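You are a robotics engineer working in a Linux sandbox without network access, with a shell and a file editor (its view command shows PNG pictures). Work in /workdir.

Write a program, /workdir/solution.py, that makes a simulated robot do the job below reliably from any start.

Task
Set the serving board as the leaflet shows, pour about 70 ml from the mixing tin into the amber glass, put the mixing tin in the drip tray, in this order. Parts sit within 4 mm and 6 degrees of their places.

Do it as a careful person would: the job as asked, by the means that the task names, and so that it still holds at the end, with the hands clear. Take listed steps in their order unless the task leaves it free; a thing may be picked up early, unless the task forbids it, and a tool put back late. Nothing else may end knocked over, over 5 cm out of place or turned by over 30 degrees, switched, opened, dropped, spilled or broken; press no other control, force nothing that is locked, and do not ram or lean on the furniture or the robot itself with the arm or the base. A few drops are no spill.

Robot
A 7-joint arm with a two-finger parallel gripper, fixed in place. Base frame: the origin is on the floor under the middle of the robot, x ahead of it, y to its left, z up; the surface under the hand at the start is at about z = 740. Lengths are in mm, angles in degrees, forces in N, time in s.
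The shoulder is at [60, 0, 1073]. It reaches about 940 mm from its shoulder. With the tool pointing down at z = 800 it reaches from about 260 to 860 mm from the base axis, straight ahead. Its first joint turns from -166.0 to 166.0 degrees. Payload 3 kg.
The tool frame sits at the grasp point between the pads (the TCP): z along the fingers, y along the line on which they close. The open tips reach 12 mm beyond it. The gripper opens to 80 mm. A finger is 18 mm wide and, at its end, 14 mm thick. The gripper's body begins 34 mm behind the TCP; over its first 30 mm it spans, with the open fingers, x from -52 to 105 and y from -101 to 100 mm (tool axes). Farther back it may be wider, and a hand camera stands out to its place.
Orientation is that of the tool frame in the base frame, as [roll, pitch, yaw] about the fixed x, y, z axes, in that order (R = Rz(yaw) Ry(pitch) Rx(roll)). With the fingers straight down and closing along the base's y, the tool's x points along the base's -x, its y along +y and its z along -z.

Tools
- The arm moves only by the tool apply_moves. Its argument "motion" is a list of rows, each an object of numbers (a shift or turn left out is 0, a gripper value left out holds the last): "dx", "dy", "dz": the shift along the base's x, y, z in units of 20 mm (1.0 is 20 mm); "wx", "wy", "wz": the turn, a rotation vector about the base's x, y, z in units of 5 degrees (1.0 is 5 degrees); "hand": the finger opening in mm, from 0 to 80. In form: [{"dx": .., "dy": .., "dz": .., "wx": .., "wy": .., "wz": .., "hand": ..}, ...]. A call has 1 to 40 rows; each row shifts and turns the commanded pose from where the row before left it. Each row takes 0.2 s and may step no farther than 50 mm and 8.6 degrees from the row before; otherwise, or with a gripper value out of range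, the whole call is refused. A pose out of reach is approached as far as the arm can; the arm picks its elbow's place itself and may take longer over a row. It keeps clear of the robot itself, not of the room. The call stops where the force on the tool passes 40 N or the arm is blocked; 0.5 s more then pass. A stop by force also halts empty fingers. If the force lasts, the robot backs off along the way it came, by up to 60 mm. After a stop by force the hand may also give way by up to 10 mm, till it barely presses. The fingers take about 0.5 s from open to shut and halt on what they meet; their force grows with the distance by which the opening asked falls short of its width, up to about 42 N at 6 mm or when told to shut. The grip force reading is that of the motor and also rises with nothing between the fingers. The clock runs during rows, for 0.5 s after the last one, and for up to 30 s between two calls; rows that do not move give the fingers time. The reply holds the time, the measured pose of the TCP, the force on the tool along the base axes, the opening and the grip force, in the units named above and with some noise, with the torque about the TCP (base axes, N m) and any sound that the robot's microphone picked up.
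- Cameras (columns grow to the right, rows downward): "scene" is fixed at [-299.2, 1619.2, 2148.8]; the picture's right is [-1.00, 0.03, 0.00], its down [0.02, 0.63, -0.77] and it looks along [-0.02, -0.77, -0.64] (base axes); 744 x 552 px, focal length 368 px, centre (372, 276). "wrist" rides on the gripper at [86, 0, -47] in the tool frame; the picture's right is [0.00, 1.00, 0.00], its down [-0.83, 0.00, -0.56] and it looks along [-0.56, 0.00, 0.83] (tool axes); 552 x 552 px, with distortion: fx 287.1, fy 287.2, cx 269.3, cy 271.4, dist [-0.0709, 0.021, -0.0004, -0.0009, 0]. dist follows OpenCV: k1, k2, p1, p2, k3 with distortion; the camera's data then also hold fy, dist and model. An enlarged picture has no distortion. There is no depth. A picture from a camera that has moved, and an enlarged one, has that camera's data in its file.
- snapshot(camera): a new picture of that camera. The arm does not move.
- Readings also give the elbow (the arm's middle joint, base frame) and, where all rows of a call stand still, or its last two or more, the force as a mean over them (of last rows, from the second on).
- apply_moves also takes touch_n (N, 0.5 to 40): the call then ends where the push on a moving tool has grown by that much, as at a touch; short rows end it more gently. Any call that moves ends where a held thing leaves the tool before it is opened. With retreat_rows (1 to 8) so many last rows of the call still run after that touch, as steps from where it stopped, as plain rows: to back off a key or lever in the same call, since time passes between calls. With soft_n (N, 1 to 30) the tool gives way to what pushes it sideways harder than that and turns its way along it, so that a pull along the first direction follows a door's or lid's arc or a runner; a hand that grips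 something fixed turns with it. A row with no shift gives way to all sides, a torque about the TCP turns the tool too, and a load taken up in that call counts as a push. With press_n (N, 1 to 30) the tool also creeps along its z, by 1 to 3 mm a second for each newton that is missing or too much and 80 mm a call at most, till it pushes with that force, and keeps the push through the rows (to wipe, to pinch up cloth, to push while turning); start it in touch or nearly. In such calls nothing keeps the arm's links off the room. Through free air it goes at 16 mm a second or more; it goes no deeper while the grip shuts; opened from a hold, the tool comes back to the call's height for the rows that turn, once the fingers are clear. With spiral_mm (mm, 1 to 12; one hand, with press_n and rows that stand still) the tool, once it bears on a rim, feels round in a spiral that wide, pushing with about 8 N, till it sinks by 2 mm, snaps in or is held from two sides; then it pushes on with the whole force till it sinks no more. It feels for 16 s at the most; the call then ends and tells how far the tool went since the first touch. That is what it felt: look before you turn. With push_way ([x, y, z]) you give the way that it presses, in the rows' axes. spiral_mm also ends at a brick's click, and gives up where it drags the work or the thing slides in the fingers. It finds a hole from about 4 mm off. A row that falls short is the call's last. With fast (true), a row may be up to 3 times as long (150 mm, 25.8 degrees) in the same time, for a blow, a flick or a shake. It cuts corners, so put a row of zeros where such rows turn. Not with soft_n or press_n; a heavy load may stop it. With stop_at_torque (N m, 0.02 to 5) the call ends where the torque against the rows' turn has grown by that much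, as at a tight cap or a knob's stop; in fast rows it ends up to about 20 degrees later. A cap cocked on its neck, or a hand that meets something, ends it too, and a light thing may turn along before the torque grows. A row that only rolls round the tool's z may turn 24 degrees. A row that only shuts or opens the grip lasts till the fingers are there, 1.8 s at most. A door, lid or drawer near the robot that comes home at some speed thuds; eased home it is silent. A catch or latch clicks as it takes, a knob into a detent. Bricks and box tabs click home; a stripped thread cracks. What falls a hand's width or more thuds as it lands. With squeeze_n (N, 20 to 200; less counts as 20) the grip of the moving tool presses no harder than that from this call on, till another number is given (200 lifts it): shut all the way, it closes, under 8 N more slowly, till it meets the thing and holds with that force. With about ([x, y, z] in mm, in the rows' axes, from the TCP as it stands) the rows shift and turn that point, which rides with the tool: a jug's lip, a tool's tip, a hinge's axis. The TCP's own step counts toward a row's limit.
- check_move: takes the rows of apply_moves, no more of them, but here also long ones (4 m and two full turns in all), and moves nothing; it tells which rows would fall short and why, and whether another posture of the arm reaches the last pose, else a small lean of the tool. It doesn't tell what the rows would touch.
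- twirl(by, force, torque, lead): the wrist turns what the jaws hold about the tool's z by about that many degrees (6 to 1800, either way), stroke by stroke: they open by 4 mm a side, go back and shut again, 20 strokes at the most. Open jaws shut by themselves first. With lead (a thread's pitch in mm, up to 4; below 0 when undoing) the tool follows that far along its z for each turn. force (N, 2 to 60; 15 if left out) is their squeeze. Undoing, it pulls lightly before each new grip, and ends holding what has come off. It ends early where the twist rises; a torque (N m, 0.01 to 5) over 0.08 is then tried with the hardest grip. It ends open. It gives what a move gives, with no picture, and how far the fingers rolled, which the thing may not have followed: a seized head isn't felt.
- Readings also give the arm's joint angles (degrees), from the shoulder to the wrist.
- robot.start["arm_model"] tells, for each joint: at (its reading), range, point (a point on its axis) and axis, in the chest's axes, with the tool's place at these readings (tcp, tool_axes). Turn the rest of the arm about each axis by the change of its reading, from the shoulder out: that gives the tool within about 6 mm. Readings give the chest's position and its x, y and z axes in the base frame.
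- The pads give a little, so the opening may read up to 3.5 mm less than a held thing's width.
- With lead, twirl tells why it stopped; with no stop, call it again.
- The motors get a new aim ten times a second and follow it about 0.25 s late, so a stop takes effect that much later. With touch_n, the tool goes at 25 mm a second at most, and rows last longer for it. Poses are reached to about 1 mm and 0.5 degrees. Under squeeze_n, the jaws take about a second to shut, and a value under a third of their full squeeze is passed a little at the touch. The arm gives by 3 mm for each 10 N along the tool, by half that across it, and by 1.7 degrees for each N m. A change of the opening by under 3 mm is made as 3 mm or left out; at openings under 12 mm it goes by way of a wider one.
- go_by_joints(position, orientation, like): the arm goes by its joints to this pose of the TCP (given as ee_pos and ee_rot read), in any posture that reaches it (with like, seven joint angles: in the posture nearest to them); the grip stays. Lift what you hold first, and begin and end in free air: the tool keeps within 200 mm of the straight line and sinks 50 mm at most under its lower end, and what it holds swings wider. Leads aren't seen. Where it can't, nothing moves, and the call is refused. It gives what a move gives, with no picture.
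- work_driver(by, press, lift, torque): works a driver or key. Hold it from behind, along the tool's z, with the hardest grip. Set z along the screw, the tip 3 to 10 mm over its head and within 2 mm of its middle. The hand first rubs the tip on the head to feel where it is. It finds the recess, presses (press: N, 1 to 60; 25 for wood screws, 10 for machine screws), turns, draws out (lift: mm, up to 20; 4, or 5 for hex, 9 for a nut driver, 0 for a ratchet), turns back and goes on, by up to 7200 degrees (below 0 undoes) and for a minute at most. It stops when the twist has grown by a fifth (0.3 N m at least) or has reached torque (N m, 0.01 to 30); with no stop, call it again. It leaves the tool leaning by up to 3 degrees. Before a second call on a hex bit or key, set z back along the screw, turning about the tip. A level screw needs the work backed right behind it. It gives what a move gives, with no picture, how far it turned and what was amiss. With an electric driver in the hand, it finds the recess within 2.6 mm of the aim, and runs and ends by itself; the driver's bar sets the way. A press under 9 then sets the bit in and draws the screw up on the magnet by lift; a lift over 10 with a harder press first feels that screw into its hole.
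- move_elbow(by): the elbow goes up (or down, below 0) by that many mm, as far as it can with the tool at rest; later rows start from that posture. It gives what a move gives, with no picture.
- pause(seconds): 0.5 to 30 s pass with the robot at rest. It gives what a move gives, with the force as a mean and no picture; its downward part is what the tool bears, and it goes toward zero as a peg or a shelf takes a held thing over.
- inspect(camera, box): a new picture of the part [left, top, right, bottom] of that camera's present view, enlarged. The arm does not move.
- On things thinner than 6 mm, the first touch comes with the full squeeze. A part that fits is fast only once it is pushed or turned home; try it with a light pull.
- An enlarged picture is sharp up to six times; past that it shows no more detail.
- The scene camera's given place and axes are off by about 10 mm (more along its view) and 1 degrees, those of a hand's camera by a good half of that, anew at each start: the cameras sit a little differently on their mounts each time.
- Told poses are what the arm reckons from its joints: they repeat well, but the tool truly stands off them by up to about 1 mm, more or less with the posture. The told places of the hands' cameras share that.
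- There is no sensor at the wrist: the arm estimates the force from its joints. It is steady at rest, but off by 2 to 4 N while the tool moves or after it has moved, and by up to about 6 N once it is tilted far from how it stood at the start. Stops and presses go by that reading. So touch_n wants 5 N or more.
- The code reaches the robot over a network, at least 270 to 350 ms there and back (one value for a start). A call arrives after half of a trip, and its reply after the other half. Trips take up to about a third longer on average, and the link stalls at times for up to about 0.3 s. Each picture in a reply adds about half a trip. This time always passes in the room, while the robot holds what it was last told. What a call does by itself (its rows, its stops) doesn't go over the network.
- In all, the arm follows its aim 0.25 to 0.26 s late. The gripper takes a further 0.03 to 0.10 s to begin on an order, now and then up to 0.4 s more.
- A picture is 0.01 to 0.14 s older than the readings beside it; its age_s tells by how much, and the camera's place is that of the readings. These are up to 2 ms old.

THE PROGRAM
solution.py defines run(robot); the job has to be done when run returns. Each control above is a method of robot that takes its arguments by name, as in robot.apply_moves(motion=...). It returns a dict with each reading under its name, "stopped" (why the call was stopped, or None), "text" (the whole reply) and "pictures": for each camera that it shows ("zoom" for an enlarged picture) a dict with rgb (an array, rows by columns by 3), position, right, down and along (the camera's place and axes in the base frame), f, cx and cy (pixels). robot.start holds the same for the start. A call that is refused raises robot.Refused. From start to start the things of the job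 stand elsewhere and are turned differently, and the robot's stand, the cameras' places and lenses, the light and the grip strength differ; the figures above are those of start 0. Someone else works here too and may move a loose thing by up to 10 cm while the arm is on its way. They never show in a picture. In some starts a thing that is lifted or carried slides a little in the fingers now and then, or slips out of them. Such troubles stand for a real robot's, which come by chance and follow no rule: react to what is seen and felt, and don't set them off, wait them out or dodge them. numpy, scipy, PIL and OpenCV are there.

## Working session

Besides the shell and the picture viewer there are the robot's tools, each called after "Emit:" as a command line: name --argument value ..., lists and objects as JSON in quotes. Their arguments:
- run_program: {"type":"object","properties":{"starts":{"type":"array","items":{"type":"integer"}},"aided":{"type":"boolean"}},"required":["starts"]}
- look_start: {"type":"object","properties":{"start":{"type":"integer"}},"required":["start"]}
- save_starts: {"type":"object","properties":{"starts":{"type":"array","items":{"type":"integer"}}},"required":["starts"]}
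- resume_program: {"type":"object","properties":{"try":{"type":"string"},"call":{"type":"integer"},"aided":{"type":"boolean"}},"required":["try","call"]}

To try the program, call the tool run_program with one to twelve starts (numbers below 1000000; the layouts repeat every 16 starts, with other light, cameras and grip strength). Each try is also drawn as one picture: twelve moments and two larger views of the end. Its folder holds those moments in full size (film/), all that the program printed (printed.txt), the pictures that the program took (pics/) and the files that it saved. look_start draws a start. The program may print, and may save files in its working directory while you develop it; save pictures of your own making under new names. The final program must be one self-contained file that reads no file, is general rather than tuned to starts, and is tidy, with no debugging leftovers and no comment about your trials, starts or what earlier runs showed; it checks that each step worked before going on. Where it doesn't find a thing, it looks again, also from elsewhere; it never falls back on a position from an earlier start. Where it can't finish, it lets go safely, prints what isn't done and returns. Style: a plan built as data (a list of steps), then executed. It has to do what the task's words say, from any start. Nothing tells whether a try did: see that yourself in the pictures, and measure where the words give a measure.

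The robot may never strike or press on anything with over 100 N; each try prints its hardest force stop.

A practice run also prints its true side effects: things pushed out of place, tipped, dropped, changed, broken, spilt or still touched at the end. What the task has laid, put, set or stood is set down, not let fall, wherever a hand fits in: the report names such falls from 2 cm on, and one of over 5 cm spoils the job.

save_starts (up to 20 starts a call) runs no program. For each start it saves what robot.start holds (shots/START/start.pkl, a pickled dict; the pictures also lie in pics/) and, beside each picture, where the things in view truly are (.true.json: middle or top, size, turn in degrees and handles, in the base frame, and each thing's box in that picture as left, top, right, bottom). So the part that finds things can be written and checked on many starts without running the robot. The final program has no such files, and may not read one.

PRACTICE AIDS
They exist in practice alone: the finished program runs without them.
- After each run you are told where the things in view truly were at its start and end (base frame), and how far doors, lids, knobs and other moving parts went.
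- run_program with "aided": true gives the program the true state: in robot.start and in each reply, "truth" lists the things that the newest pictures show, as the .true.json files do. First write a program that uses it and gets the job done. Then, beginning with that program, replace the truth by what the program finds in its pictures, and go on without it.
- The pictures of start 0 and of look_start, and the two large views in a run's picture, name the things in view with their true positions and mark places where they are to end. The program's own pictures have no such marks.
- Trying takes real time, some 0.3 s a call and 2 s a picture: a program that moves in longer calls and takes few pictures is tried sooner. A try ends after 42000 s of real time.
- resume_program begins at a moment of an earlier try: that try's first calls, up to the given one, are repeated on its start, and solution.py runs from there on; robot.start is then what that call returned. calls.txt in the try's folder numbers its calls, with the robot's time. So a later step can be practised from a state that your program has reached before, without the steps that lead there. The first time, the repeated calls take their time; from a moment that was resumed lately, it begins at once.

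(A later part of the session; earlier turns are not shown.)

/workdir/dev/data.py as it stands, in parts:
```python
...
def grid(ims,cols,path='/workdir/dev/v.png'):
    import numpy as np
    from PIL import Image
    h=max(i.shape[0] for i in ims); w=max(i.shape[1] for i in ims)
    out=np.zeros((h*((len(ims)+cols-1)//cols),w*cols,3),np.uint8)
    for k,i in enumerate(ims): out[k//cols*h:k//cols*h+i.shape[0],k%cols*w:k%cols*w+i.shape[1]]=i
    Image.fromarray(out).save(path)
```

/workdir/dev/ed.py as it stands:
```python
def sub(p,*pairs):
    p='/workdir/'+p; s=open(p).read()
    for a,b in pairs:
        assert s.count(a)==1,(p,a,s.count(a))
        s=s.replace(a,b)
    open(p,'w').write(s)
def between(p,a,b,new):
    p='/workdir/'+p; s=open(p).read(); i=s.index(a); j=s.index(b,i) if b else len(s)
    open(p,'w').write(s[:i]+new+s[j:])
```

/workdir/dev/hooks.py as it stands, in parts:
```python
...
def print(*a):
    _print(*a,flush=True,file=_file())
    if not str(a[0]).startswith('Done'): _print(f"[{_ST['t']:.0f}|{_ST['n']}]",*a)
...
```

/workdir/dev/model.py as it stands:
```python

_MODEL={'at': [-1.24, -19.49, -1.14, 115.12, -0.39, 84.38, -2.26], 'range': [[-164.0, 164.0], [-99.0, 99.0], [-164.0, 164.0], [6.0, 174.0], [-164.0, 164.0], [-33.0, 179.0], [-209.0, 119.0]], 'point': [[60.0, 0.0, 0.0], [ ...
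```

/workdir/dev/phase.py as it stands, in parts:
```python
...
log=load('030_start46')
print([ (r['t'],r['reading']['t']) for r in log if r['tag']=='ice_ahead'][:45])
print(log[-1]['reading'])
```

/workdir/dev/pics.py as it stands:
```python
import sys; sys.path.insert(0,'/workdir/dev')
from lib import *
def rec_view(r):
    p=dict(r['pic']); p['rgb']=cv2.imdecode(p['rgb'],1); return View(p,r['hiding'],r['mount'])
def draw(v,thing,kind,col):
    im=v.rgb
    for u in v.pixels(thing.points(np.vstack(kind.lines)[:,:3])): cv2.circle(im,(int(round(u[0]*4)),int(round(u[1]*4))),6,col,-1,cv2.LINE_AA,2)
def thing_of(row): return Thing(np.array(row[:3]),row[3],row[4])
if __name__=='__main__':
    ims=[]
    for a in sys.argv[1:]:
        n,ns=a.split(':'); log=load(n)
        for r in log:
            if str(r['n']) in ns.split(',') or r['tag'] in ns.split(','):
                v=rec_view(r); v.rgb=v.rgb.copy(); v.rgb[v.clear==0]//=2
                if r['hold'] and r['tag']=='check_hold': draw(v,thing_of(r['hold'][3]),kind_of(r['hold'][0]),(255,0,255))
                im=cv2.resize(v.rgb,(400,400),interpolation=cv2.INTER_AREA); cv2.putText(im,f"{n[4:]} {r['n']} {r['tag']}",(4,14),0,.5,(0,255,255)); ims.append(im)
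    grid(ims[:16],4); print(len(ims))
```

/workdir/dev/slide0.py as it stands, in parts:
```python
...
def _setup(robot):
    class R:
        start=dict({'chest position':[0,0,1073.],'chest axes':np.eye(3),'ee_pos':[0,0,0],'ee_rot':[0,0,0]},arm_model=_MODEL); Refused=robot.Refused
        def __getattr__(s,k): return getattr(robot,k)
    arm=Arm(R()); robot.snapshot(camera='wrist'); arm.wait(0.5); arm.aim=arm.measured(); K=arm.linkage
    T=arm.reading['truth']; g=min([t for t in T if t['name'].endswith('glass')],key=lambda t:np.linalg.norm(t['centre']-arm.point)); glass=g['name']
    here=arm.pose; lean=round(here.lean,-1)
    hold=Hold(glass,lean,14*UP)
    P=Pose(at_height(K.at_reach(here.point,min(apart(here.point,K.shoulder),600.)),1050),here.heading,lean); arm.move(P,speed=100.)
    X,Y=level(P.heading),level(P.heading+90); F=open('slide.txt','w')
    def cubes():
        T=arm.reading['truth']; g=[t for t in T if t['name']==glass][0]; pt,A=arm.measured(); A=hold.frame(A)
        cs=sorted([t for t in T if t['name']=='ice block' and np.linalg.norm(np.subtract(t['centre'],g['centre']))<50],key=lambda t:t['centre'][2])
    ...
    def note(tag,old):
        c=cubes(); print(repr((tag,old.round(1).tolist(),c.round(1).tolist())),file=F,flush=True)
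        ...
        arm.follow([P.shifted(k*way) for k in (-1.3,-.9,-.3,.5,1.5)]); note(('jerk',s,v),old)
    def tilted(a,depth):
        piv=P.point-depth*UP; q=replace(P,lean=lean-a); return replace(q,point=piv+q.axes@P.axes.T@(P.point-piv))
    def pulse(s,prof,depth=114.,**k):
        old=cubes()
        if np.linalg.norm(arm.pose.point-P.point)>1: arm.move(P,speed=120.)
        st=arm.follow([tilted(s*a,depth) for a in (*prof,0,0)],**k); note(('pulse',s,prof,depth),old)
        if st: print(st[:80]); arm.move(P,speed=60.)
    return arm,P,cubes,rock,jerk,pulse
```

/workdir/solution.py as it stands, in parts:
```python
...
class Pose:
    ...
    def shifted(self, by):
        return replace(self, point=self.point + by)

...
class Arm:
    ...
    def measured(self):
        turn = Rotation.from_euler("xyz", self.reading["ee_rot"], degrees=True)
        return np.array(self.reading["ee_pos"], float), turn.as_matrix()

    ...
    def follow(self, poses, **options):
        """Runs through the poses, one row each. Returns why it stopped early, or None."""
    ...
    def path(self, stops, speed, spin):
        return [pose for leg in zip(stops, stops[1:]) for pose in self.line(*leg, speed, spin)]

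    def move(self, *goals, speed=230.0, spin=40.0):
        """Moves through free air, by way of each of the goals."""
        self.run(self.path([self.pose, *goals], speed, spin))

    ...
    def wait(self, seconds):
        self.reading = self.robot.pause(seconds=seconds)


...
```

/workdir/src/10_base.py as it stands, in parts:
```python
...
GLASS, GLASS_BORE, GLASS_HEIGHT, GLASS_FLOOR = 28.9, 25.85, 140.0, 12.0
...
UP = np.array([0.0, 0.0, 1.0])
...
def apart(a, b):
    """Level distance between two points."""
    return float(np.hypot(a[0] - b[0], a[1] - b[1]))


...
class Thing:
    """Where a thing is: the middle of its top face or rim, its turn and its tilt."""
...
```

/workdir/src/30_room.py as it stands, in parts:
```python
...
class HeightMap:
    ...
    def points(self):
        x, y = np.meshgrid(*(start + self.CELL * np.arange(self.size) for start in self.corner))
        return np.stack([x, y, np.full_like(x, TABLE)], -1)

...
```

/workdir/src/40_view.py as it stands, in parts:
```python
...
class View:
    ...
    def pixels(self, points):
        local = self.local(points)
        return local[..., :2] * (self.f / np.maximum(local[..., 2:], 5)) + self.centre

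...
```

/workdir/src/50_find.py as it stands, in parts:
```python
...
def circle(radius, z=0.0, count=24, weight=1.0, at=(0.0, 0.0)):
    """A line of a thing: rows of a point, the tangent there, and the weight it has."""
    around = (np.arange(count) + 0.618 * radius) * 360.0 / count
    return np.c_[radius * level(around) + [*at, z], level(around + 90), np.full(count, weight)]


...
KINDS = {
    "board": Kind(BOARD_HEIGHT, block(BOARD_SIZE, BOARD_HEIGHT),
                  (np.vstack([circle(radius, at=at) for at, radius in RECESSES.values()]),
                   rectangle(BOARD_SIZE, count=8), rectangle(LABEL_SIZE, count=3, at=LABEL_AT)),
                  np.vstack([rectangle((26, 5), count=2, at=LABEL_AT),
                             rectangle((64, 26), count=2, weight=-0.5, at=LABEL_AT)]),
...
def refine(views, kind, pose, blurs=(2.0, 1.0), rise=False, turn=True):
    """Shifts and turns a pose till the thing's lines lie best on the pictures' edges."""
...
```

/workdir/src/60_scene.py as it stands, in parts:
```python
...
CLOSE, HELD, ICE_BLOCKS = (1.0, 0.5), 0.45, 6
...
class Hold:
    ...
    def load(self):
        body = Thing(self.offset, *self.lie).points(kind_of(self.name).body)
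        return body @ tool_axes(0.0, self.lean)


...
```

View /workdir/dev/v.png

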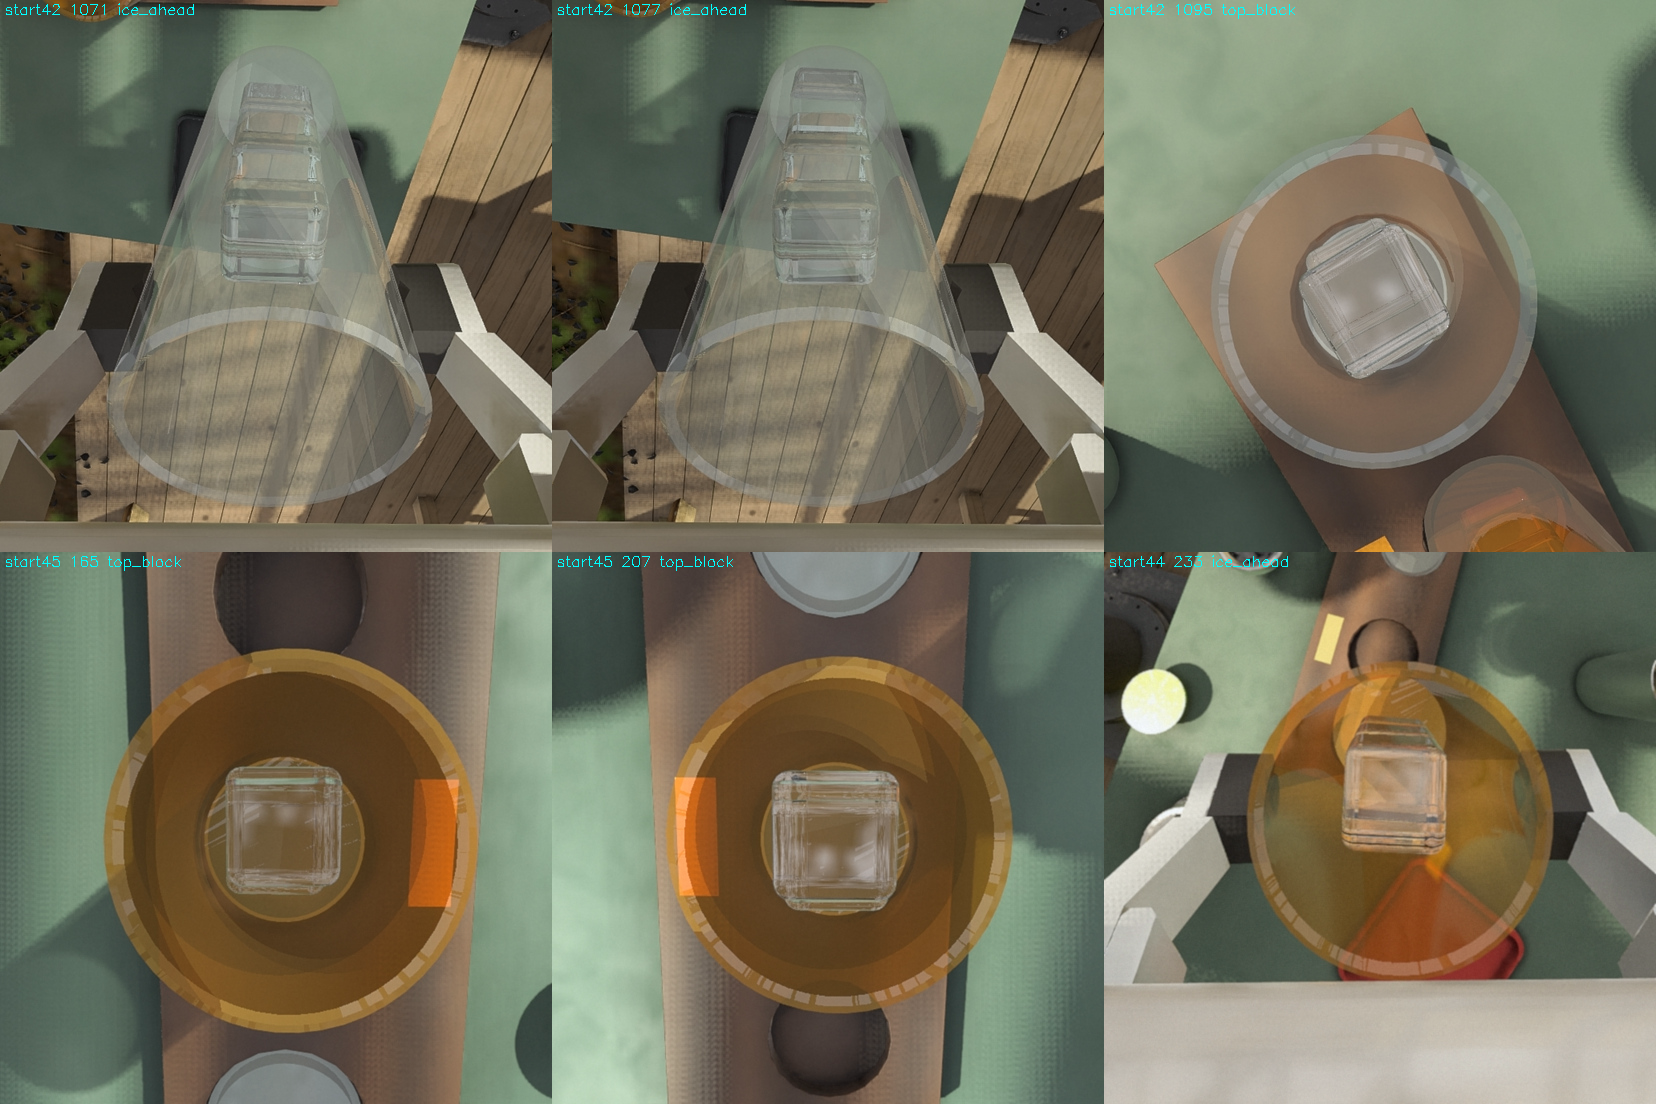

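```bash
cd /workdir && python - <<'E'
import sys; sys.path.insert(0,'dev')
from ed import sub
sub('dev/slide0.py',
("robot.snapshot(camera='wrist'); arm.wait(0.5)","arm.wait(0.5); arm.aim=arm.measured(); robot.inspect(camera='wrist',box=[170,200,380,410]); arm.wait(0.5)"),
("    return arm,P,cubes,rock,jerk,pulse","""    def bump(s,d):
        old=cubes(); arm.follow([P.shifted(s*d*X),P,P]); note(('bump',s,d),old)
    for k in range(12):
        if len(cubes())==3: break
        arm.move(replace(P,heading=P.heading+[0,12,-12][k%3])); robot.snapshot(camera='wrist') if k%2 else robot.inspect(camera='wrist',box=[170,200,380,410]); arm.move(P)
    print('cubes',len(cubes()))
    return arm,P,cubes,rock,jerk,pulse,bump"""))
E
cat > dev/slide1.py <<'E'
def _go(robot):
    arm,P,cubes,rock,jerk,pulse,bump=_setup(robot); F=open('policy.txt','w')
    rock(25,2)
    base=dict(tilt=3.8,bump=16.,jerk=28.); gain=dict(tilt=.3,bump=1.0,jerk=1.4)
    for rep in range(12):
        for k in base:
            rock(25,1); seq=[]
            for n in range(8):
                x=cubes()[-1,0]
                if abs(x)<1.3: break
                a=min(base[k]+gain[k]*abs(x),8.5 if k=='tilt' else 48); s=-np.sign(x)
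                pulse(s,(a,)) if k=='tilt' else bump(s,a) if k=='bump' else jerk(s,a)
                y=cubes()[-1,0]; base[k]+=0.4*gain[k]*y*np.sign(x); seq.append('%.1f>'%a+'/'.join('%.0f'%v for v in cubes()[:,0]))
            print(k,' '.join(seq),'| y',cubes()[:,1].round().astype(int),'yaw',cubes()[:,2].round().astype(int),file=F,flush=True)
E
cat src/*.py dev/model.py dev/slide0.py dev/slide1.py > solution.py && python -m py_compile solution.py
```

```text
(no output)
```

Emit:
resume_program --try "030_start41" --call 477 --aided true

```text
start 41: the program ran to its end; ended at 1474 s after 251 calls; force stops 0; side effects: serve amber is still touched; picture: runs/036_start41/film.png
truly, at the start (base frame, mm): serving board middle [559.0, 199.0, 752.0], turned -41.0 degrees; amber glass middle [767.0, 269.0, 810.0], turned 32.0 degrees; soda glass middle [528.0, 561.0, 810.0], turned -27.0 degrees; ice block middle [277.0, 296.0, 758.0], turned -41.0 degrees; ice block middle [322.0, 256.0, 758.0], turned -41.0 degrees; ice block middle [317.0, 341.0, 758.0], turned -41.0 degrees; ice block middle [362.0, 301.0, 758.0], turned -41.0 degrees; ice block middle [356.0, 386.0, 758.0], turned -41.0 degrees; ice block middle [401.0, 346.0, 758.0], turned -41.0 degrees; cone strainer middle [681.0, 60.0, 762.0], turned -52.0 degrees; garnish lime middle [526.0, 77.0, 752.0], turned -146.0 degrees; mixing tin middle [621.0, 372.0, 803.0], turned -110.0 degrees; serve drips top [859.0, 149.0, 744.0], turned -26.0 degrees
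truly, at the end (base frame, mm): serving board middle [559.0, 199.0, 752.0], turned -41.0 degrees; amber glass middle [616.0, 90.0, 992.0], turned 162.0 degrees; soda glass middle [505.0, 258.0, 822.0], turned 172.0 degrees; ice block middle [277.0, 296.0, 758.0], turned -41.0 degrees; ice block middle [322.0, 256.0, 758.0], turned -41.0 degrees; ice block middle [615.0, 91.0, 1006.0], turned -163.0 degrees; ice block middle [362.0, 301.0, 758.0], turned -41.0 degrees; ice block middle [615.0, 90.0, 977.0], turned 104.0 degrees; cone strainer middle [681.0, 60.0, 762.0], turned -52.0 degrees; garnish lime middle [526.0, 77.0, 752.0], turned -146.0 degrees; mixing tin middle [621.0, 372.0, 803.0], turned -110.0 degrees; serve drips top [859.0, 149.0, 744.0], turned -26.0 degrees; strainer rest middle [629.0, -7.0, 760.0], turned -45.0 degrees; bitters box middle [813.0, -42.0, 756.0], turned -45.0 degrees; drip tray middle [859.0, 149.0, 746.0], turned -26.0 degrees; shipping label middle [939.0, 20.0, 815.0], turned -45.0 degrees
cubes 2
```

```bash
cd /workdir; d=runs/$(ls runs | tail -1); cat $d/printed.txt | head; sort -s -k1,1 $d/policy.txt
```

```text
cubes 2
bump 23.6>3/3 20.4>0/0 | y [0 1] yaw [-1 -1]
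bump 25.3>-5/-5 20.4>1/2 16.3>0/0 | y [1 1] yaw [3 3]
bump 22.8>-2/-2 16.0>4/5 16.9>0/0 | y [0 1] yaw [2 3]
bump 20.2>1/1 | y [1 1] yaw [2 2]
bump 20.7>1/3 16.3>3/3 17.3>-3/-3 16.5>-2/-2 16.3>4/4 16.7>-1/-2 13.8>-1/-1 | y [2 1] yaw [2 3]
bump 21.0>0/1 | y [1 1] yaw [1 1]
bump 20.5>2/2 16.0>-3/-2 15.2>-1/-1 | y [0 0] yaw [-1 -1]
bump 20.9>-1/-1 14.1>2/2 13.9>1/1 | y [0 0] yaw [-1  0]
bump 19.6>4/3 17.2>2/2 16.8>-2/-2 16.0>0/-0 | y [0 0] yaw [-3 -2]
bump 21.3>-1/-1 | y [1 1] yaw [-2 -1]
bump 22.0>4/4 18.8>1/2 17.8>2/2 18.5>-1/1 | y [1 2] yaw [-1 -1]
bump 25.4>1/2 19.9>5/5 24.9>-4/-3 21.8>3/5 21.1>-3/-2 17.9>7/7 19.9>7/8 24.0>-1/-1 | y [2 1] yaw [-2 -1]
jerk 38.5>5/4 36.5>3/3 36.5>-5/-5 36.7>2/2 30.5>1/2 31.4>-2/-2 30.8>1/1 | y [2 2] yaw [0 1]
jerk 38.7>-1/-1 | y [0 1] yaw [4 5]
jerk 39.2>-1/-1 28.4>0/-0 | y [0 0] yaw [-1 -1]
jerk 37.1>5/5 35.8>1/2 32.3>-1/-2 31.4>-1/-1 | y [0 1] yaw [1 2]
jerk 40.7>-1/-1 | y [0 1] yaw [4 4]
jerk 39.8>6/6 41.5>0/-0 | y [0 0] yaw [-4 -3]
jerk 44.0>2/2 37.0>1/1 | y [0 0] yaw [-5 -4]
jerk 45.5>-2/-2 35.7>0/0 | y [1 1] yaw [0 1]
jerk 43.9>-3/-3 36.1>-1/-0 | y [0 0] yaw [0 0]
jerk 41.7>2/2 35.9>-2/-2 34.7>2/2 33.4>-2/-2 32.2>-2/-2 32.8>-1/-1 32.8>0/1 | y [0 0] yaw [-2 -2]
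jerk 42.7>4/4 37.8>0/1 | y [0 0] yaw [-2 -2]
jerk 44.8>-4/-3 35.6>6/7 37.1>4/5 36.7>2/3 36.2>1/2 35.0>0/1 | y [1 1] yaw [-7 -4]
tilt 6.1>-1/-2 4.1>2/1 | y [0 1] yaw [1 1]
tilt 5.8>3/2 4.1>0/-1 | y [1 1] yaw [2 2]
tilt 5.7>1/-1 | y [1 0] yaw [-2 -1]
tilt 6.0>3/3 4.8>-1/-1 | y [0 0] yaw [-1  0]
tilt 6.0>1/0 | y [1 1] yaw [0 0]
tilt 6.3>-1/-2 4.1>1/1 | y [1 2] yaw [0 1]
tilt 5.8>0/-1 | y [0 0] yaw [2 3]
tilt 5.7>1/-1 | y [0 0] yaw [-4 -3]
tilt 5.5>2/1 | y [0 1] yaw [-2 -2]
tilt 5.6>3/2 4.3>-1/-1 | y [0 0] yaw [-1  0]
tilt 5.9>2/2 4.4>1/0 | y [0 0] yaw [2 3]
tilt 6.3>-2/-4 4.4>2/6 4.3>1/4 4.5>-2/1 | y [0 1] yaw [-3 -3]
```

```bash
cd /workdir && python - <<'E'
import sys; sys.path.insert(0,'dev')
from ed import sub
sub('dev/slide0.py',
("robot.snapshot(camera='wrist') if k%2 else robot.inspect(camera='wrist',box=[170,200,380,410]); arm.move(P)","robot.snapshot(camera='scene') if k%2==0 else robot.inspect(camera='wrist',box=[120,120,430,430]); arm.move(P)"),
("    print('cubes',len(cubes()))","    print('cubes',len(cubes())); assert len(cubes())==3"))
E
cat > dev/slide1.py <<'E'
def _go(robot):
    arm,P,cubes,rock,jerk,pulse,bump=_setup(robot); F=open('policy.txt','w')
    rock(25,2)
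    base=dict(tilt=3.8,tilt2=4.,jerk=29.); gain=dict(tilt=.28,tilt2=.33,jerk=1.4)
    for rep in range(14):
        for k in base:
            rock(25,1); seq=[]
            for n in range(8):
                x=cubes()[-1,0]
                if abs(x)<1.3: break
                a=min(base[k]+gain[k]*abs(x),8.5 if k!='jerk' else 48); s=-np.sign(x)
                pulse(s,(a,)) if k=='tilt' else pulse(s,(a,),135.) if k=='tilt2' else jerk(s,a)
                y=cubes()[-1,0]; base[k]+=0.4*gain[k]*y*np.sign(x); seq.append('%.1f>'%a+'/'.join('%.0f'%v for v in cubes()[:,0]))
            print(k,' '.join(seq),'| y',cubes()[:,1].round().astype(int),'yaw',cubes()[:,2].round().astype(int),file=F,flush=True)
E
cat src/*.py dev/model.py dev/slide0.py dev/slide1.py > solution.py && python -m py_compile solution.py
```

```text
(no output)
```

Emit:
resume_program --try "030_start41" --call 477 --aided true

```text
start 41: the program ran to its end; ended at 1006 s after 40 calls; force stops 0; side effects: serve amber is still touched; picture: runs/037_start41/film.png
truly, at the start (base frame, mm): serving board middle [559.0, 199.0, 752.0], turned -41.0 degrees; amber glass middle [767.0, 269.0, 810.0], turned 32.0 degrees; soda glass middle [528.0, 561.0, 810.0], turned -27.0 degrees; ice block middle [277.0, 296.0, 758.0], turned -41.0 degrees; ice block middle [322.0, 256.0, 758.0], turned -41.0 degrees; ice block middle [317.0, 341.0, 758.0], turned -41.0 degrees; ice block middle [362.0, 301.0, 758.0], turned -41.0 degrees; ice block middle [356.0, 386.0, 758.0], turned -41.0 degrees; ice block middle [401.0, 346.0, 758.0], turned -41.0 degrees; cone strainer middle [681.0, 60.0, 762.0], turned -52.0 degrees; garnish lime middle [526.0, 77.0, 752.0], turned -146.0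 degrees; mixing tin middle [621.0, 372.0, 803.0], turned -110.0 degrees; serve drips top [859.0, 149.0, 744.0], turned -26.0 degrees
truly, at the end (base frame, mm): serving board middle [559.0, 199.0, 752.0], turned -41.0 degrees; amber glass middle [600.0, 138.0, 992.0], turned 170.0 degrees; soda glass middle [505.0, 258.0, 822.0], turned 172.0 degrees; ice block middle [277.0, 296.0, 758.0], turned -41.0 degrees; ice block middle [322.0, 256.0, 758.0], turned -41.0 degrees; ice block middle [600.0, 135.0, 1006.0], turned -156.0 degrees; ice block middle [362.0, 301.0, 758.0], turned -41.0 degrees; ice block middle [600.0, 136.0, 977.0], turned 113.0 degrees; cone strainer middle [681.0, 60.0, 762.0], turned -52.0 degrees; garnish lime middle [526.0, 77.0, 752.0], turned -146.0 degrees; mixing tin middle [621.0, 372.0, 803.0], turned -110.0 degrees; serve drips top [859.0, 149.0, 744.0], turned -26.0 degrees; strainer rest middle [629.0, -7.0, 760.0], turned -45.0 degrees; drip tray middle [859.0, 149.0, 746.0], turned -26.0 degrees; bitters box middle [813.0, -42.0, 756.0], turned -45.0 degrees; whiskey stones box middle [735.0, -120.0, 753.0], turned -45.0 degrees
cubes 2
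Traceback (most recent call last):
  File "solution.py", line 1796, in run
    try: _go(robot)
         ~~~^^^^^^^
  File "solution.py", line 1835, in _go
    arm,P,cubes,rock,jerk,pulse,bump=_setup(robot); F=open('policy.txt','w')
                                     ~~~~~~^^^^^^^
  File "solution.py", line 1832, in _setup
    print('cubes',len(cubes())); assert len(cubes())==3
                                        ^^^^^^^^^^^^^^^
AssertionError
```

```bash
cd /workdir; d=runs/$(ls runs | tail -1); cat $d/printed.txt | head; sort -s -k1,1 $d/policy.txt
```

```text
cubes 2
Traceback (most recent call last):
  File "solution.py", line 1796, in run
    try: _go(robot)
         ~~~^^^^^^^
  File "solution.py", line 1835, in _go
    arm,P,cubes,rock,jerk,pulse,bump=_setup(robot); F=open('policy.txt','w')
                                     ~~~~~~^^^^^^^
  File "solution.py", line 1832, in _setup
    print('cubes',len(cubes())); assert len(cubes())==3sort: cannot read: runs/037_start41/policy.txt: No such file or directory
```

Emit:
resume_program --try "030_start44" --call 209 --aided true

```text
start 44: the program ran to its end; ended at 1070 s after 294 calls; force stops 0; side effects: serve amber is still touched; picture: runs/038_start44/film.png
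truly, at the start (base frame, mm): serving board middle [299.0, 522.0, 752.0], turned -43.0 degrees; amber glass middle [473.0, 564.0, 810.0], turned -113.0 degrees; soda glass middle [276.0, 809.0, 810.0], turned 177.0 degrees; ice block middle [56.0, 635.0, 758.0], turned -46.0 degrees; ice block middle [98.0, 592.0, 758.0], turned -46.0 degrees; ice block middle [99.0, 677.0, 758.0], turned -46.0 degrees; ice block middle [141.0, 634.0, 758.0], turned -46.0 degrees; ice block middle [143.0, 719.0, 758.0], turned -46.0 degrees; ice block middle [184.0, 676.0, 758.0], turned -46.0 degrees; cone strainer middle [186.0, 463.0, 762.0], turned 44.0 degrees; garnish lime middle [268.0, 330.0, 752.0], turned 169.0 degrees; mixing tin middle [432.0, 673.0, 803.0], turned -175.0 degrees; serve drips top [547.0, 439.0, 744.0], turned -156.0 degrees
truly, at the end (base frame, mm): serving board middle [299.0, 522.0, 752.0], turned -43.0 degrees; amber glass middle [436.0, 458.0, 992.0], turned -104.0 degrees; soda glass middle [248.0, 583.0, 822.0], turned 58.0 degrees; ice block middle [437.0, 458.0, 1006.0], turned -25.0 degrees; ice block middle [98.0, 592.0, 758.0], turned -46.0 degrees; ice block middle [438.0, 457.0, 977.0], turned 65.0 degrees; ice block middle [141.0, 634.0, 758.0], turned -46.0 degrees; ice block middle [439.0, 457.0, 948.0], turned -25.0 degrees; ice block middle [184.0, 676.0, 758.0], turned -46.0 degrees; cone strainer middle [186.0, 463.0, 762.0], turned 44.0 degrees; garnish lime middle [268.0, 330.0, 752.0], turned 169.0 degrees; mixing tin middle [432.0, 673.0, 803.0], turned -175.0 degrees; serve drips top [547.0, 439.0, 744.0], turned -156.0 degrees; drip tray middle [547.0, 439.0, 746.0], turned -156.0 degrees; strainer rest middle [382.0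, 311.0, 760.0], turned -45.0 degrees; shipping label middle [691.0, 338.0, 815.0], turned -45.0 degrees
cubes 3
```

```bash
cd /workdir; d=runs/$(ls runs | tail -1); cat $d/printed.txt | head -3; sort -s -k1,1 $d/policy.txt
```

```text
cubes 3
jerk 40.9>3/4/4 36.8>-1/-1/-0 | y [ 0 -1  0] yaw [-2 -1  2]
jerk 42.4>7/7/7 44.2>1/1/1 | y [0 0 0] yaw [-1 -1 -1]
jerk 46.6>-2/-1/0 | y [-1 -1 -1] yaw [-6 -5 -5]
jerk 46.9>5/6/7 48.0>-4/-3/-2 41.2>7/8/9 46.1>-0/1/2 37.0>-1/0/2 38.1>-1/1/2 39.0>-1/-0/1 | y [-2 -1 -2] yaw [-5 -3 -2]
jerk 48.0>3/4/5 46.6>-3/-2/-1 | y [-1  0  0] yaw [-5 -4 -3]
jerk 48.0>3/5/6 48.0>-3/-2/0 | y [-2 -1 -1] yaw [-6 -5 -3]
jerk 48.0>-2/-1/-0 | y [-1 -2 -2] yaw [-3 -4 -2]
jerk 48.0>0/1/2 47.0>-1/-1/0 | y [ 0 -1 -1] yaw [-4 -4  3]
jerk 48.0>-2/-1/0 | y [-1 -1 -1] yaw [-4 -4  3]
jerk 48.0>4/4/6 48.0>-1/-0/1 48.0>-8/-7/-5 48.0>7/8/9 48.0>0/1/3 45.7>-4/-3/-2 43.8>7/8/9 48.0>5/6/7 | y [-1  0  0] yaw [-5 -5 -5]
jerk 48.0>1/2/4 46.4>-1/0/1 44.0>-4/-2/-1 | y [0 0 0] yaw [-3 -3 -2]
jerk 48.0>0/1/2 46.0>-6/-6/-5 47.0>7/8/9 47.6>0/1/3 40.4>-0/1/2 41.0>-6/-4/-4 40.9>7/8/9 43.7>0/1/3 | y [-1  0 -1] yaw [-2 -3 -2]
jerk 44.6>3/4/5 41.6>2/3/4 42.6>1/2/3 42.3>-2/-1/-1 | y [-2 -2 -3] yaw [-2 -2 -1]
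jerk 48.0>5/6/7 48.0>3/4/4 48.0>0/1/3 48.0>-5/-4/-3 48.0>7/8/9 48.0>4/5/5 48.0>-3/-2/-0 | y [-2 -1 -1] yaw [2 2 2]
tilt 6.1>5/5/0 | y [-1 -1  0] yaw [-3 -3 -1]
tilt 6.3>-0/-0/0 | y [0 0 0] yaw [-2 -2 -1]
tilt 6.2>1/2/1 4.3>1/-1/-1 | y [0 0 0] yaw [-4 -3 -2]
tilt 6.3>4/5/6 6.3>4/4/4 6.3>4/4/5 7.0>-0/1/1 6.1>-3/-2/-3 6.2>6/8/9 7.0>2/3/3 5.7>-1/1/1 | y [-1 -2 -2] yaw [-6 -4 -5]
tilt 7.4>1/2/-0 | y [0 1 1] yaw [-5 -4 -3]
tilt 7.5>3/4/1 | y [-1 -1 -2] yaw [-4 -3 -2]
tilt 7.5>6/-3/3 6.2>5/-4/1 5.9>3/-7/-1 | y [ 0 -2 -3] yaw [-5 -5 -3]
tilt 7.9>-2/-2/-4 6.1>7/8/9 6.4>5/5/7 6.6>3/4/4 6.3>-0/1/-1 | y [0 0 0] yaw [-2 -3  0]
tilt 7.5>2/3/1 5.5>3/3/2 5.9>1/1/0 | y [-2 -3 -2] yaw [-4 -4  3]
tilt 7.9>3/4/2 6.1>1/1/-1 5.8>6/7/9 6.9>-0/1/1 4.9>1/0/1 5.1>-1/-0/0 | y [0 0 0] yaw [-6 -6 -2]
tilt 7.2>5/6/7 7.3>-4/-2/-4 6.2>6/7/8 6.2>5/7/7 6.8>3/4/3 6.1>-1/0/-1 | y [0 0 0] yaw [-3 -4 -4]
tilt 7.6>3/0/1 5.6>-0/-1/-1 5.5>7/8/9 6.6>-1/-1/-2 4.5>5/6/5 4.7>4/5/3 4.6>4/5/3 4.9>2/3/1 | y [-1 -2 -2] yaw [-4 -3 -2]
tilt 6.6>1/3/4 5.7>-1/0/1 | y [-1 -1 -2] yaw [-3 -4 -3]
tilt 7.2>1/1/0 | y [ 0  0 -1] yaw [0 0 0]
tilt2 7.0>-2/-2/-4 4.9>7/7/4 4.3>7/7/4 4.9>5/3/0 | y [-1 -1  0] yaw [-4 -4 -1]
tilt2 6.1>0/1/1 | y [-1 -2 -2] yaw [0 0 0]
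tilt2 6.5>3/4/-3 4.1>8/8/6 4.4>4/4/1 3.0>3/4/1 3.2>3/3/2 3.5>1/1/-1 | y [0 0 0] yaw [-3 -2  0]
tilt2 5.5>1/3/4 4.7>3/3/4 5.2>4/4/5 6.2>1/1/2 5.4>1/-4/-4 5.5>7/8/8 5.8>6/4/5 5.8>-1/-2/-2 | y [-1 -1  0] yaw [-5 -5 -6]
tilt2 6.7>5/5/5 6.0>4/4/4 6.3>-2/-2/-2 5.3>7/8/9 6.5>2/4/5 5.6>1/2/3 5.6>-4/-3/-3 5.2>6/7/8 | y [1 0 0] yaw [-4 -4 -3]
tilt2 6.2>-1/-0/0 | y [-1 -1 -1] yaw [-6 -6 -4]
tilt2 6.1>0/1/3 4.4>2/1/2 4.4>0/-0/1 | y [-1 -1 -1] yaw [ -5 -10  -5]
tilt2 6.8>-1/-0/-1 | y [0 0 0] yaw [-3 -3  2]
tilt2 6.6>-2/-0/-4 4.4>6/7/8 4.8>7/7/7 5.5>6/7/8 6.6>2/3/3 5.6>4/4/4 6.6>1/2/1 | y [-2 -2 -2] yaw [-6 -6  0]
tilt2 8.2>-1/-1/-4 6.0>6/8/9 6.5>3/4/2 4.4>3/4/1 4.4>3/3/1 | y [-1 -1 -2] yaw [-6 -6 -5]
tilt2 7.0>5/6/1 | y [-1  0 -1] yaw [-4 -3 -3]
tilt2 7.2>-3/-1/-3 4.7>6/7/8 5.5>3/4/5 5.2>4/5/6 6.3>-1/-1/-1 | y [-3 -3 -3] yaw [-6 -5 -5]
tilt2 7.1>0/0/0 | y [-1 -1 -1] yaw [-3 -3 -2]
tilt2 7.1>-5/-4/-5 5.1>5/7/8 5.1>4/5/7 5.8>2/3/5 5.7>-3/-1/-0 | y [-1 -2 -1] yaw [1 1 3]
```

```bash
cd /workdir && cat dev/held4.py dev/ice_eval.py | head -70; sed -n 1,25p dev/held1.py; grep -A1 -B1 -E "block held" runs/030_start44/trace.txt | cut -c1-150 | head -30
```

```text
import sys; sys.path.insert(0,'/workdir/dev')
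from held3 import *
D=[]
for n,r,name,g,tg,cs in cases([f'029_start{k}' for k in (2,8,6,4)]):
    v=rec_view(r); h=g.yaw; g=refine([v],KINDS[name],g.row,CLOSE); depth=GLASS_HEIGHT-GLASS_FLOOR-len(cs)*ICE; F=turned(h,0.)
    td=np.subtract(cs[-1]['centre'],tg['centre'])@F.T
    if abs(wrap(cs[-1]['yaw']-h,90))>6: continue
    xs,p=profile(v,g.top-(depth+2.5)*UP,h); D.append((round(r['hold'][1]/10)*10,len(cs),td[0],xs,p,n,r['n']))
pickle.dump(D,open('/tmp/D.pkl','wb'))
import sys,glob,pickle; sys.path.insert(0,'dev')
from pics import *
ims=[]
for n in ('017_start0','017_start1','017_start21','017_start27','017_start3','017_start7'):
    L=[x for x in load(n) if x['tag']=='see_ice']
    for i,x in enumerate(L):
        v=rec_view(x); name=('amber glass','soda glass')[i//3]; c=i%3+1
        g=thing_of(x['things'][name]); b=thing_of(x['things']['board'])
        T=x['truth']; tg=[t for t in T if t['name']==name][0]; tc=max([t for t in T if t['name']=='ice block' and apart(t['centre'],tg['centre'])<25],key=lambda t:t['centre'][2])
        aside=np.arange(-9,9.1,.5); goal=Thing(g.top+(GLASS_FLOOR+c*ICE-GLASS_HEIGHT)*UP,b.yaw)
        P=spread(goal.row,aside,aside,0,np.arange(-45,45,3.),0); S=ICE_FROM_ABOVE.line_score([v],P,0.4)
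        f=refine([v],ICE_FROM_ABOVE,P[S.argmax()],(0.4,))
        far=(np.hypot(*(P[:,:2]-f.top[:2]).T)>2.5)|(abs(wrap(P[:,3]-f.yaw,90))>7)
        d=f.top-g.top; td=np.subtract(tc['centre'],tg['centre'])
        print(n[9:],name[0],c,'score %.2f rival %.2f'%(S.max(),S[far].max()),'d',d[:2],'err',(d-td)[:2],'yaw %.1f true %.1f'%(wrap(f.yaw-b.yaw,90),wrap(tc['yaw']-b.yaw,90)))
        ims.append(cv2.resize(v.rgb,(210,210),interpolation=cv2.INTER_AREA))
Image.fromarray(np.vstack([np.hstack(ims[i:i+6]) for i in range(0,len(ims)-5,6)])).save('dev/v.png')
import sys; sys.path.insert(0,'/workdir/dev')
from pics import *
def cases(runs):
    for n in runs:
        for r in load(n):
            if r['tag']=='top_block' and r['hold']:
                name=r['hold'][0]; g=thing_of(r['hold'][3]); T=r['truth']; tg=[t for t in T if t['name']==name][0]
                cs=sorted([t for t in T if t['name']=='ice block' and apart(t['centre'],tg['centre'])<25 and abs(t['centre'][2]-tg['centre'][2])<60],key=lambda t:t['centre'][2])
                yield n,r,name,g,tg,cs
if __name__=='__main__':
    want={a.split(':')[0]:[int(x) for x in a.split(':')[1].split(',')] for a in sys.argv[1:]}; ims=[]
    for n,r,name,g,tg,cs in cases(want):
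        if r['n'] not in want[n]: continue
        v=rec_view(r); g=refine([v],KINDS[name],g.row,CLOSE); depth=GLASS_HEIGHT-GLASS_FLOOR-len(cs)*ICE
        c=Thing(g.top+np.subtract(cs[-1]['centre'],tg['centre'])*[1,1,0]-depth*UP,cs[-1]['yaw'])
        m=v.pixels(g.top-(depth+10)*UP); s=v.f/np.linalg.norm(c.top-v.eye)*36
        M=np.array([[1,0,-(m[0]-s)],[0,1,-(m[1]-s)]])*(440/2/s)
        im=cv2.warpAffine(v.rgb,M,(440,440),flags=cv2.INTER_CUBIC).astype(np.float32); lo,hi=np.percentile(im,[2,99]); im=np.clip((im-lo)/(hi-lo)*255,0,255).astype(np.uint8)
        for p in c.points([(a*14.5,b*14.5,z) for a in(-1,1) for b in(-1,1) for z in (0,-29)]):
            u=M@np.r_[v.pixels(p),1]; cv2.circle(im,tuple(int(x) for x in u),2,(255,0,255),-1)
        cv2.putText(im,f"{n[4:]} {r['n']} n{len(cs)} px/mm {s/36:.1f}",(4,14),0,.5,(0,255,255)); ims.append(im)
    grid(ims,4)
   [396|208] hold True [ 0.   0.  12.3] 40.2 op 57.3 25.2 top [ 375.   489.9 1062. ]  err [ 2.  -1.1  0. ] yaw -17 tilt 1
   [396|209] block held 7.2 true 5,-1/-4 5,-1/-4 5,-1/-3
   [408|214] hold True [ 2.2  0.  10.3] 43.2 op 57.3 25.9 top [ 376.1  490.  1060.6]  err [ 0.1  1.  -1.4] yaw -17 tilt 0
   [408|215] block held 2.0 true 2,1/-2 2,0/-1 3,0/-1
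   [420|220] hold True [ 2.2  0.  10.3] 43.2 op 57.3 25.5 top [ 377.9  488.8 1060.8]  err [ 2.9 -0.2 -1.2] yaw -17 tilt 2
   [420|221] block held -6.5 true -7,1/-2 -8,0/-1 -8,0/-0
   [432|226] hold True [ 2.2  0.  10.3] 43.2 op 57.3 25.9 top [ 373.5  489.9 1059.9]  err [ 3.5 -1.1 -1.1] yaw -16 tilt 3
   [432|227] block held -6.5 true -7,-0/-1 -8,-0/-1 -9,-0/-0
   [444|232] hold True [ 2.2  0.  10.3] 43.2 op 56.8 23.7 top [ 370.8  492.2 1060.4]  err [ 3.8 -1.8 -1.6] yaw -15 tilt 2
   [444|233] block held -7.0 true -5,-0/-5 -8,-0/-4 -9,-0/-3
   [457|238] hold True [ 2.2  0.  10.3] 43.2 op 56.8 24.0 top [ 366.1  495.1 1060.2]  err [ 4.1 -1.9 -1.8] yaw -15 tilt 2
   [457|239] block held -4.2 true -4,-1/-5 -5,-0/-5 -6,-1/-3
   [469|244] hold True [ 2.2  0.  10.3] 43.2 op 56.8 24.0 top [ 364.9  494.7 1060.2]  err [ 3.9 -1.3 -1.8] yaw -14 tilt 2
   [469|245] block held -7.2 true -6,-1/-5 -8,-0/-3 -8,-1/-1
   [482|250] hold True [ 2.2  0.  10.3] 43.2 op 56.8 24.1 top [ 361.4  497.4 1060.4]  err [ 3.4 -1.6 -1.6] yaw -15 tilt 2
   [482|251] block held 0.2 true 1,-0/-6 0,0/-4 -1,0/-2
   [487|255] hold True [ 2.2  0.  10.3] 43.2 op 56.8 24.1 top [ 321.7  516.7 1051.4]  err [ 3.7 -2.3 -1.6] yaw -14 tilt 2
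```

```bash
cd /workdir && cat > dev/ice2.py <<'E'
import sys; sys.path.insert(0,'/workdir/dev')
from pics import *
R30=[f'030_start{k}' for k in (34,36,40,41,42,43,44,45,46,47)]
def cases(runs,tag):
    for n in runs:
        for r in load(n):
            if r['tag']==tag and bool(r['hold'])==(tag!='top_block'):
                T=r['truth']
                if r['hold']: name=r['hold'][0]; g=thing_of(r['hold'][3])
                else: name=min(('amber glass','soda glass'),key=lambda k:apart(r['things'][k],r['pic']['position'])); g=thing_of(r['things'][name])
                tg=[t for t in T if t['name']==name][0]
                cs=sorted([t for t in T if t['name']=='ice block' and apart(t['centre'],tg['centre'])<25 and abs(t['centre'][2]-tg['centre'][2])<60],key=lambda t:t['centre'][2])
                yield n,r,name,g,tg,cs
if __name__=='__main__':
    ims=[]; seen=set()
    for n,r,name,g,tg,cs in cases(R30,'ice_ahead'):
        if r['hold'][1]<35 or (n,name,len(cs)) in seen: continue
        seen.add((n,name,len(cs))); v=rec_view(r); g=refine([v],KINDS[name],g.row,CLOSE)
        m=v.pixels(g.top-120*UP); s=130
        M=np.array([[1,0,-(m[0]-s)],[0,1,-(m[1]-s*.8)]])*(400/2/s)
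        im=cv2.warpAffine(v.rgb,M,(400,400),flags=cv2.INTER_CUBIC)
        for rad,z,col in ((GLASS,-140,(255,0,255)),(GLASS,-128,(0,255,255))):
            for p in Thing(g.top).points(circle(rad,z,10)[:,:3]): cv2.circle(im,tuple(int(x) for x in M@np.r_[v.pixels(p),1]),1,col,-1)
        cv2.putText(im,f"{n[4:]} {r['n']} n{len(cs)} tilt {tg['tilt']}",(4,14),0,.5,(0,255,255)); ims.append(im)
    grid(ims[:16],4); print(len(ims))
E
python dev/ice2.py
```

```text
18
```

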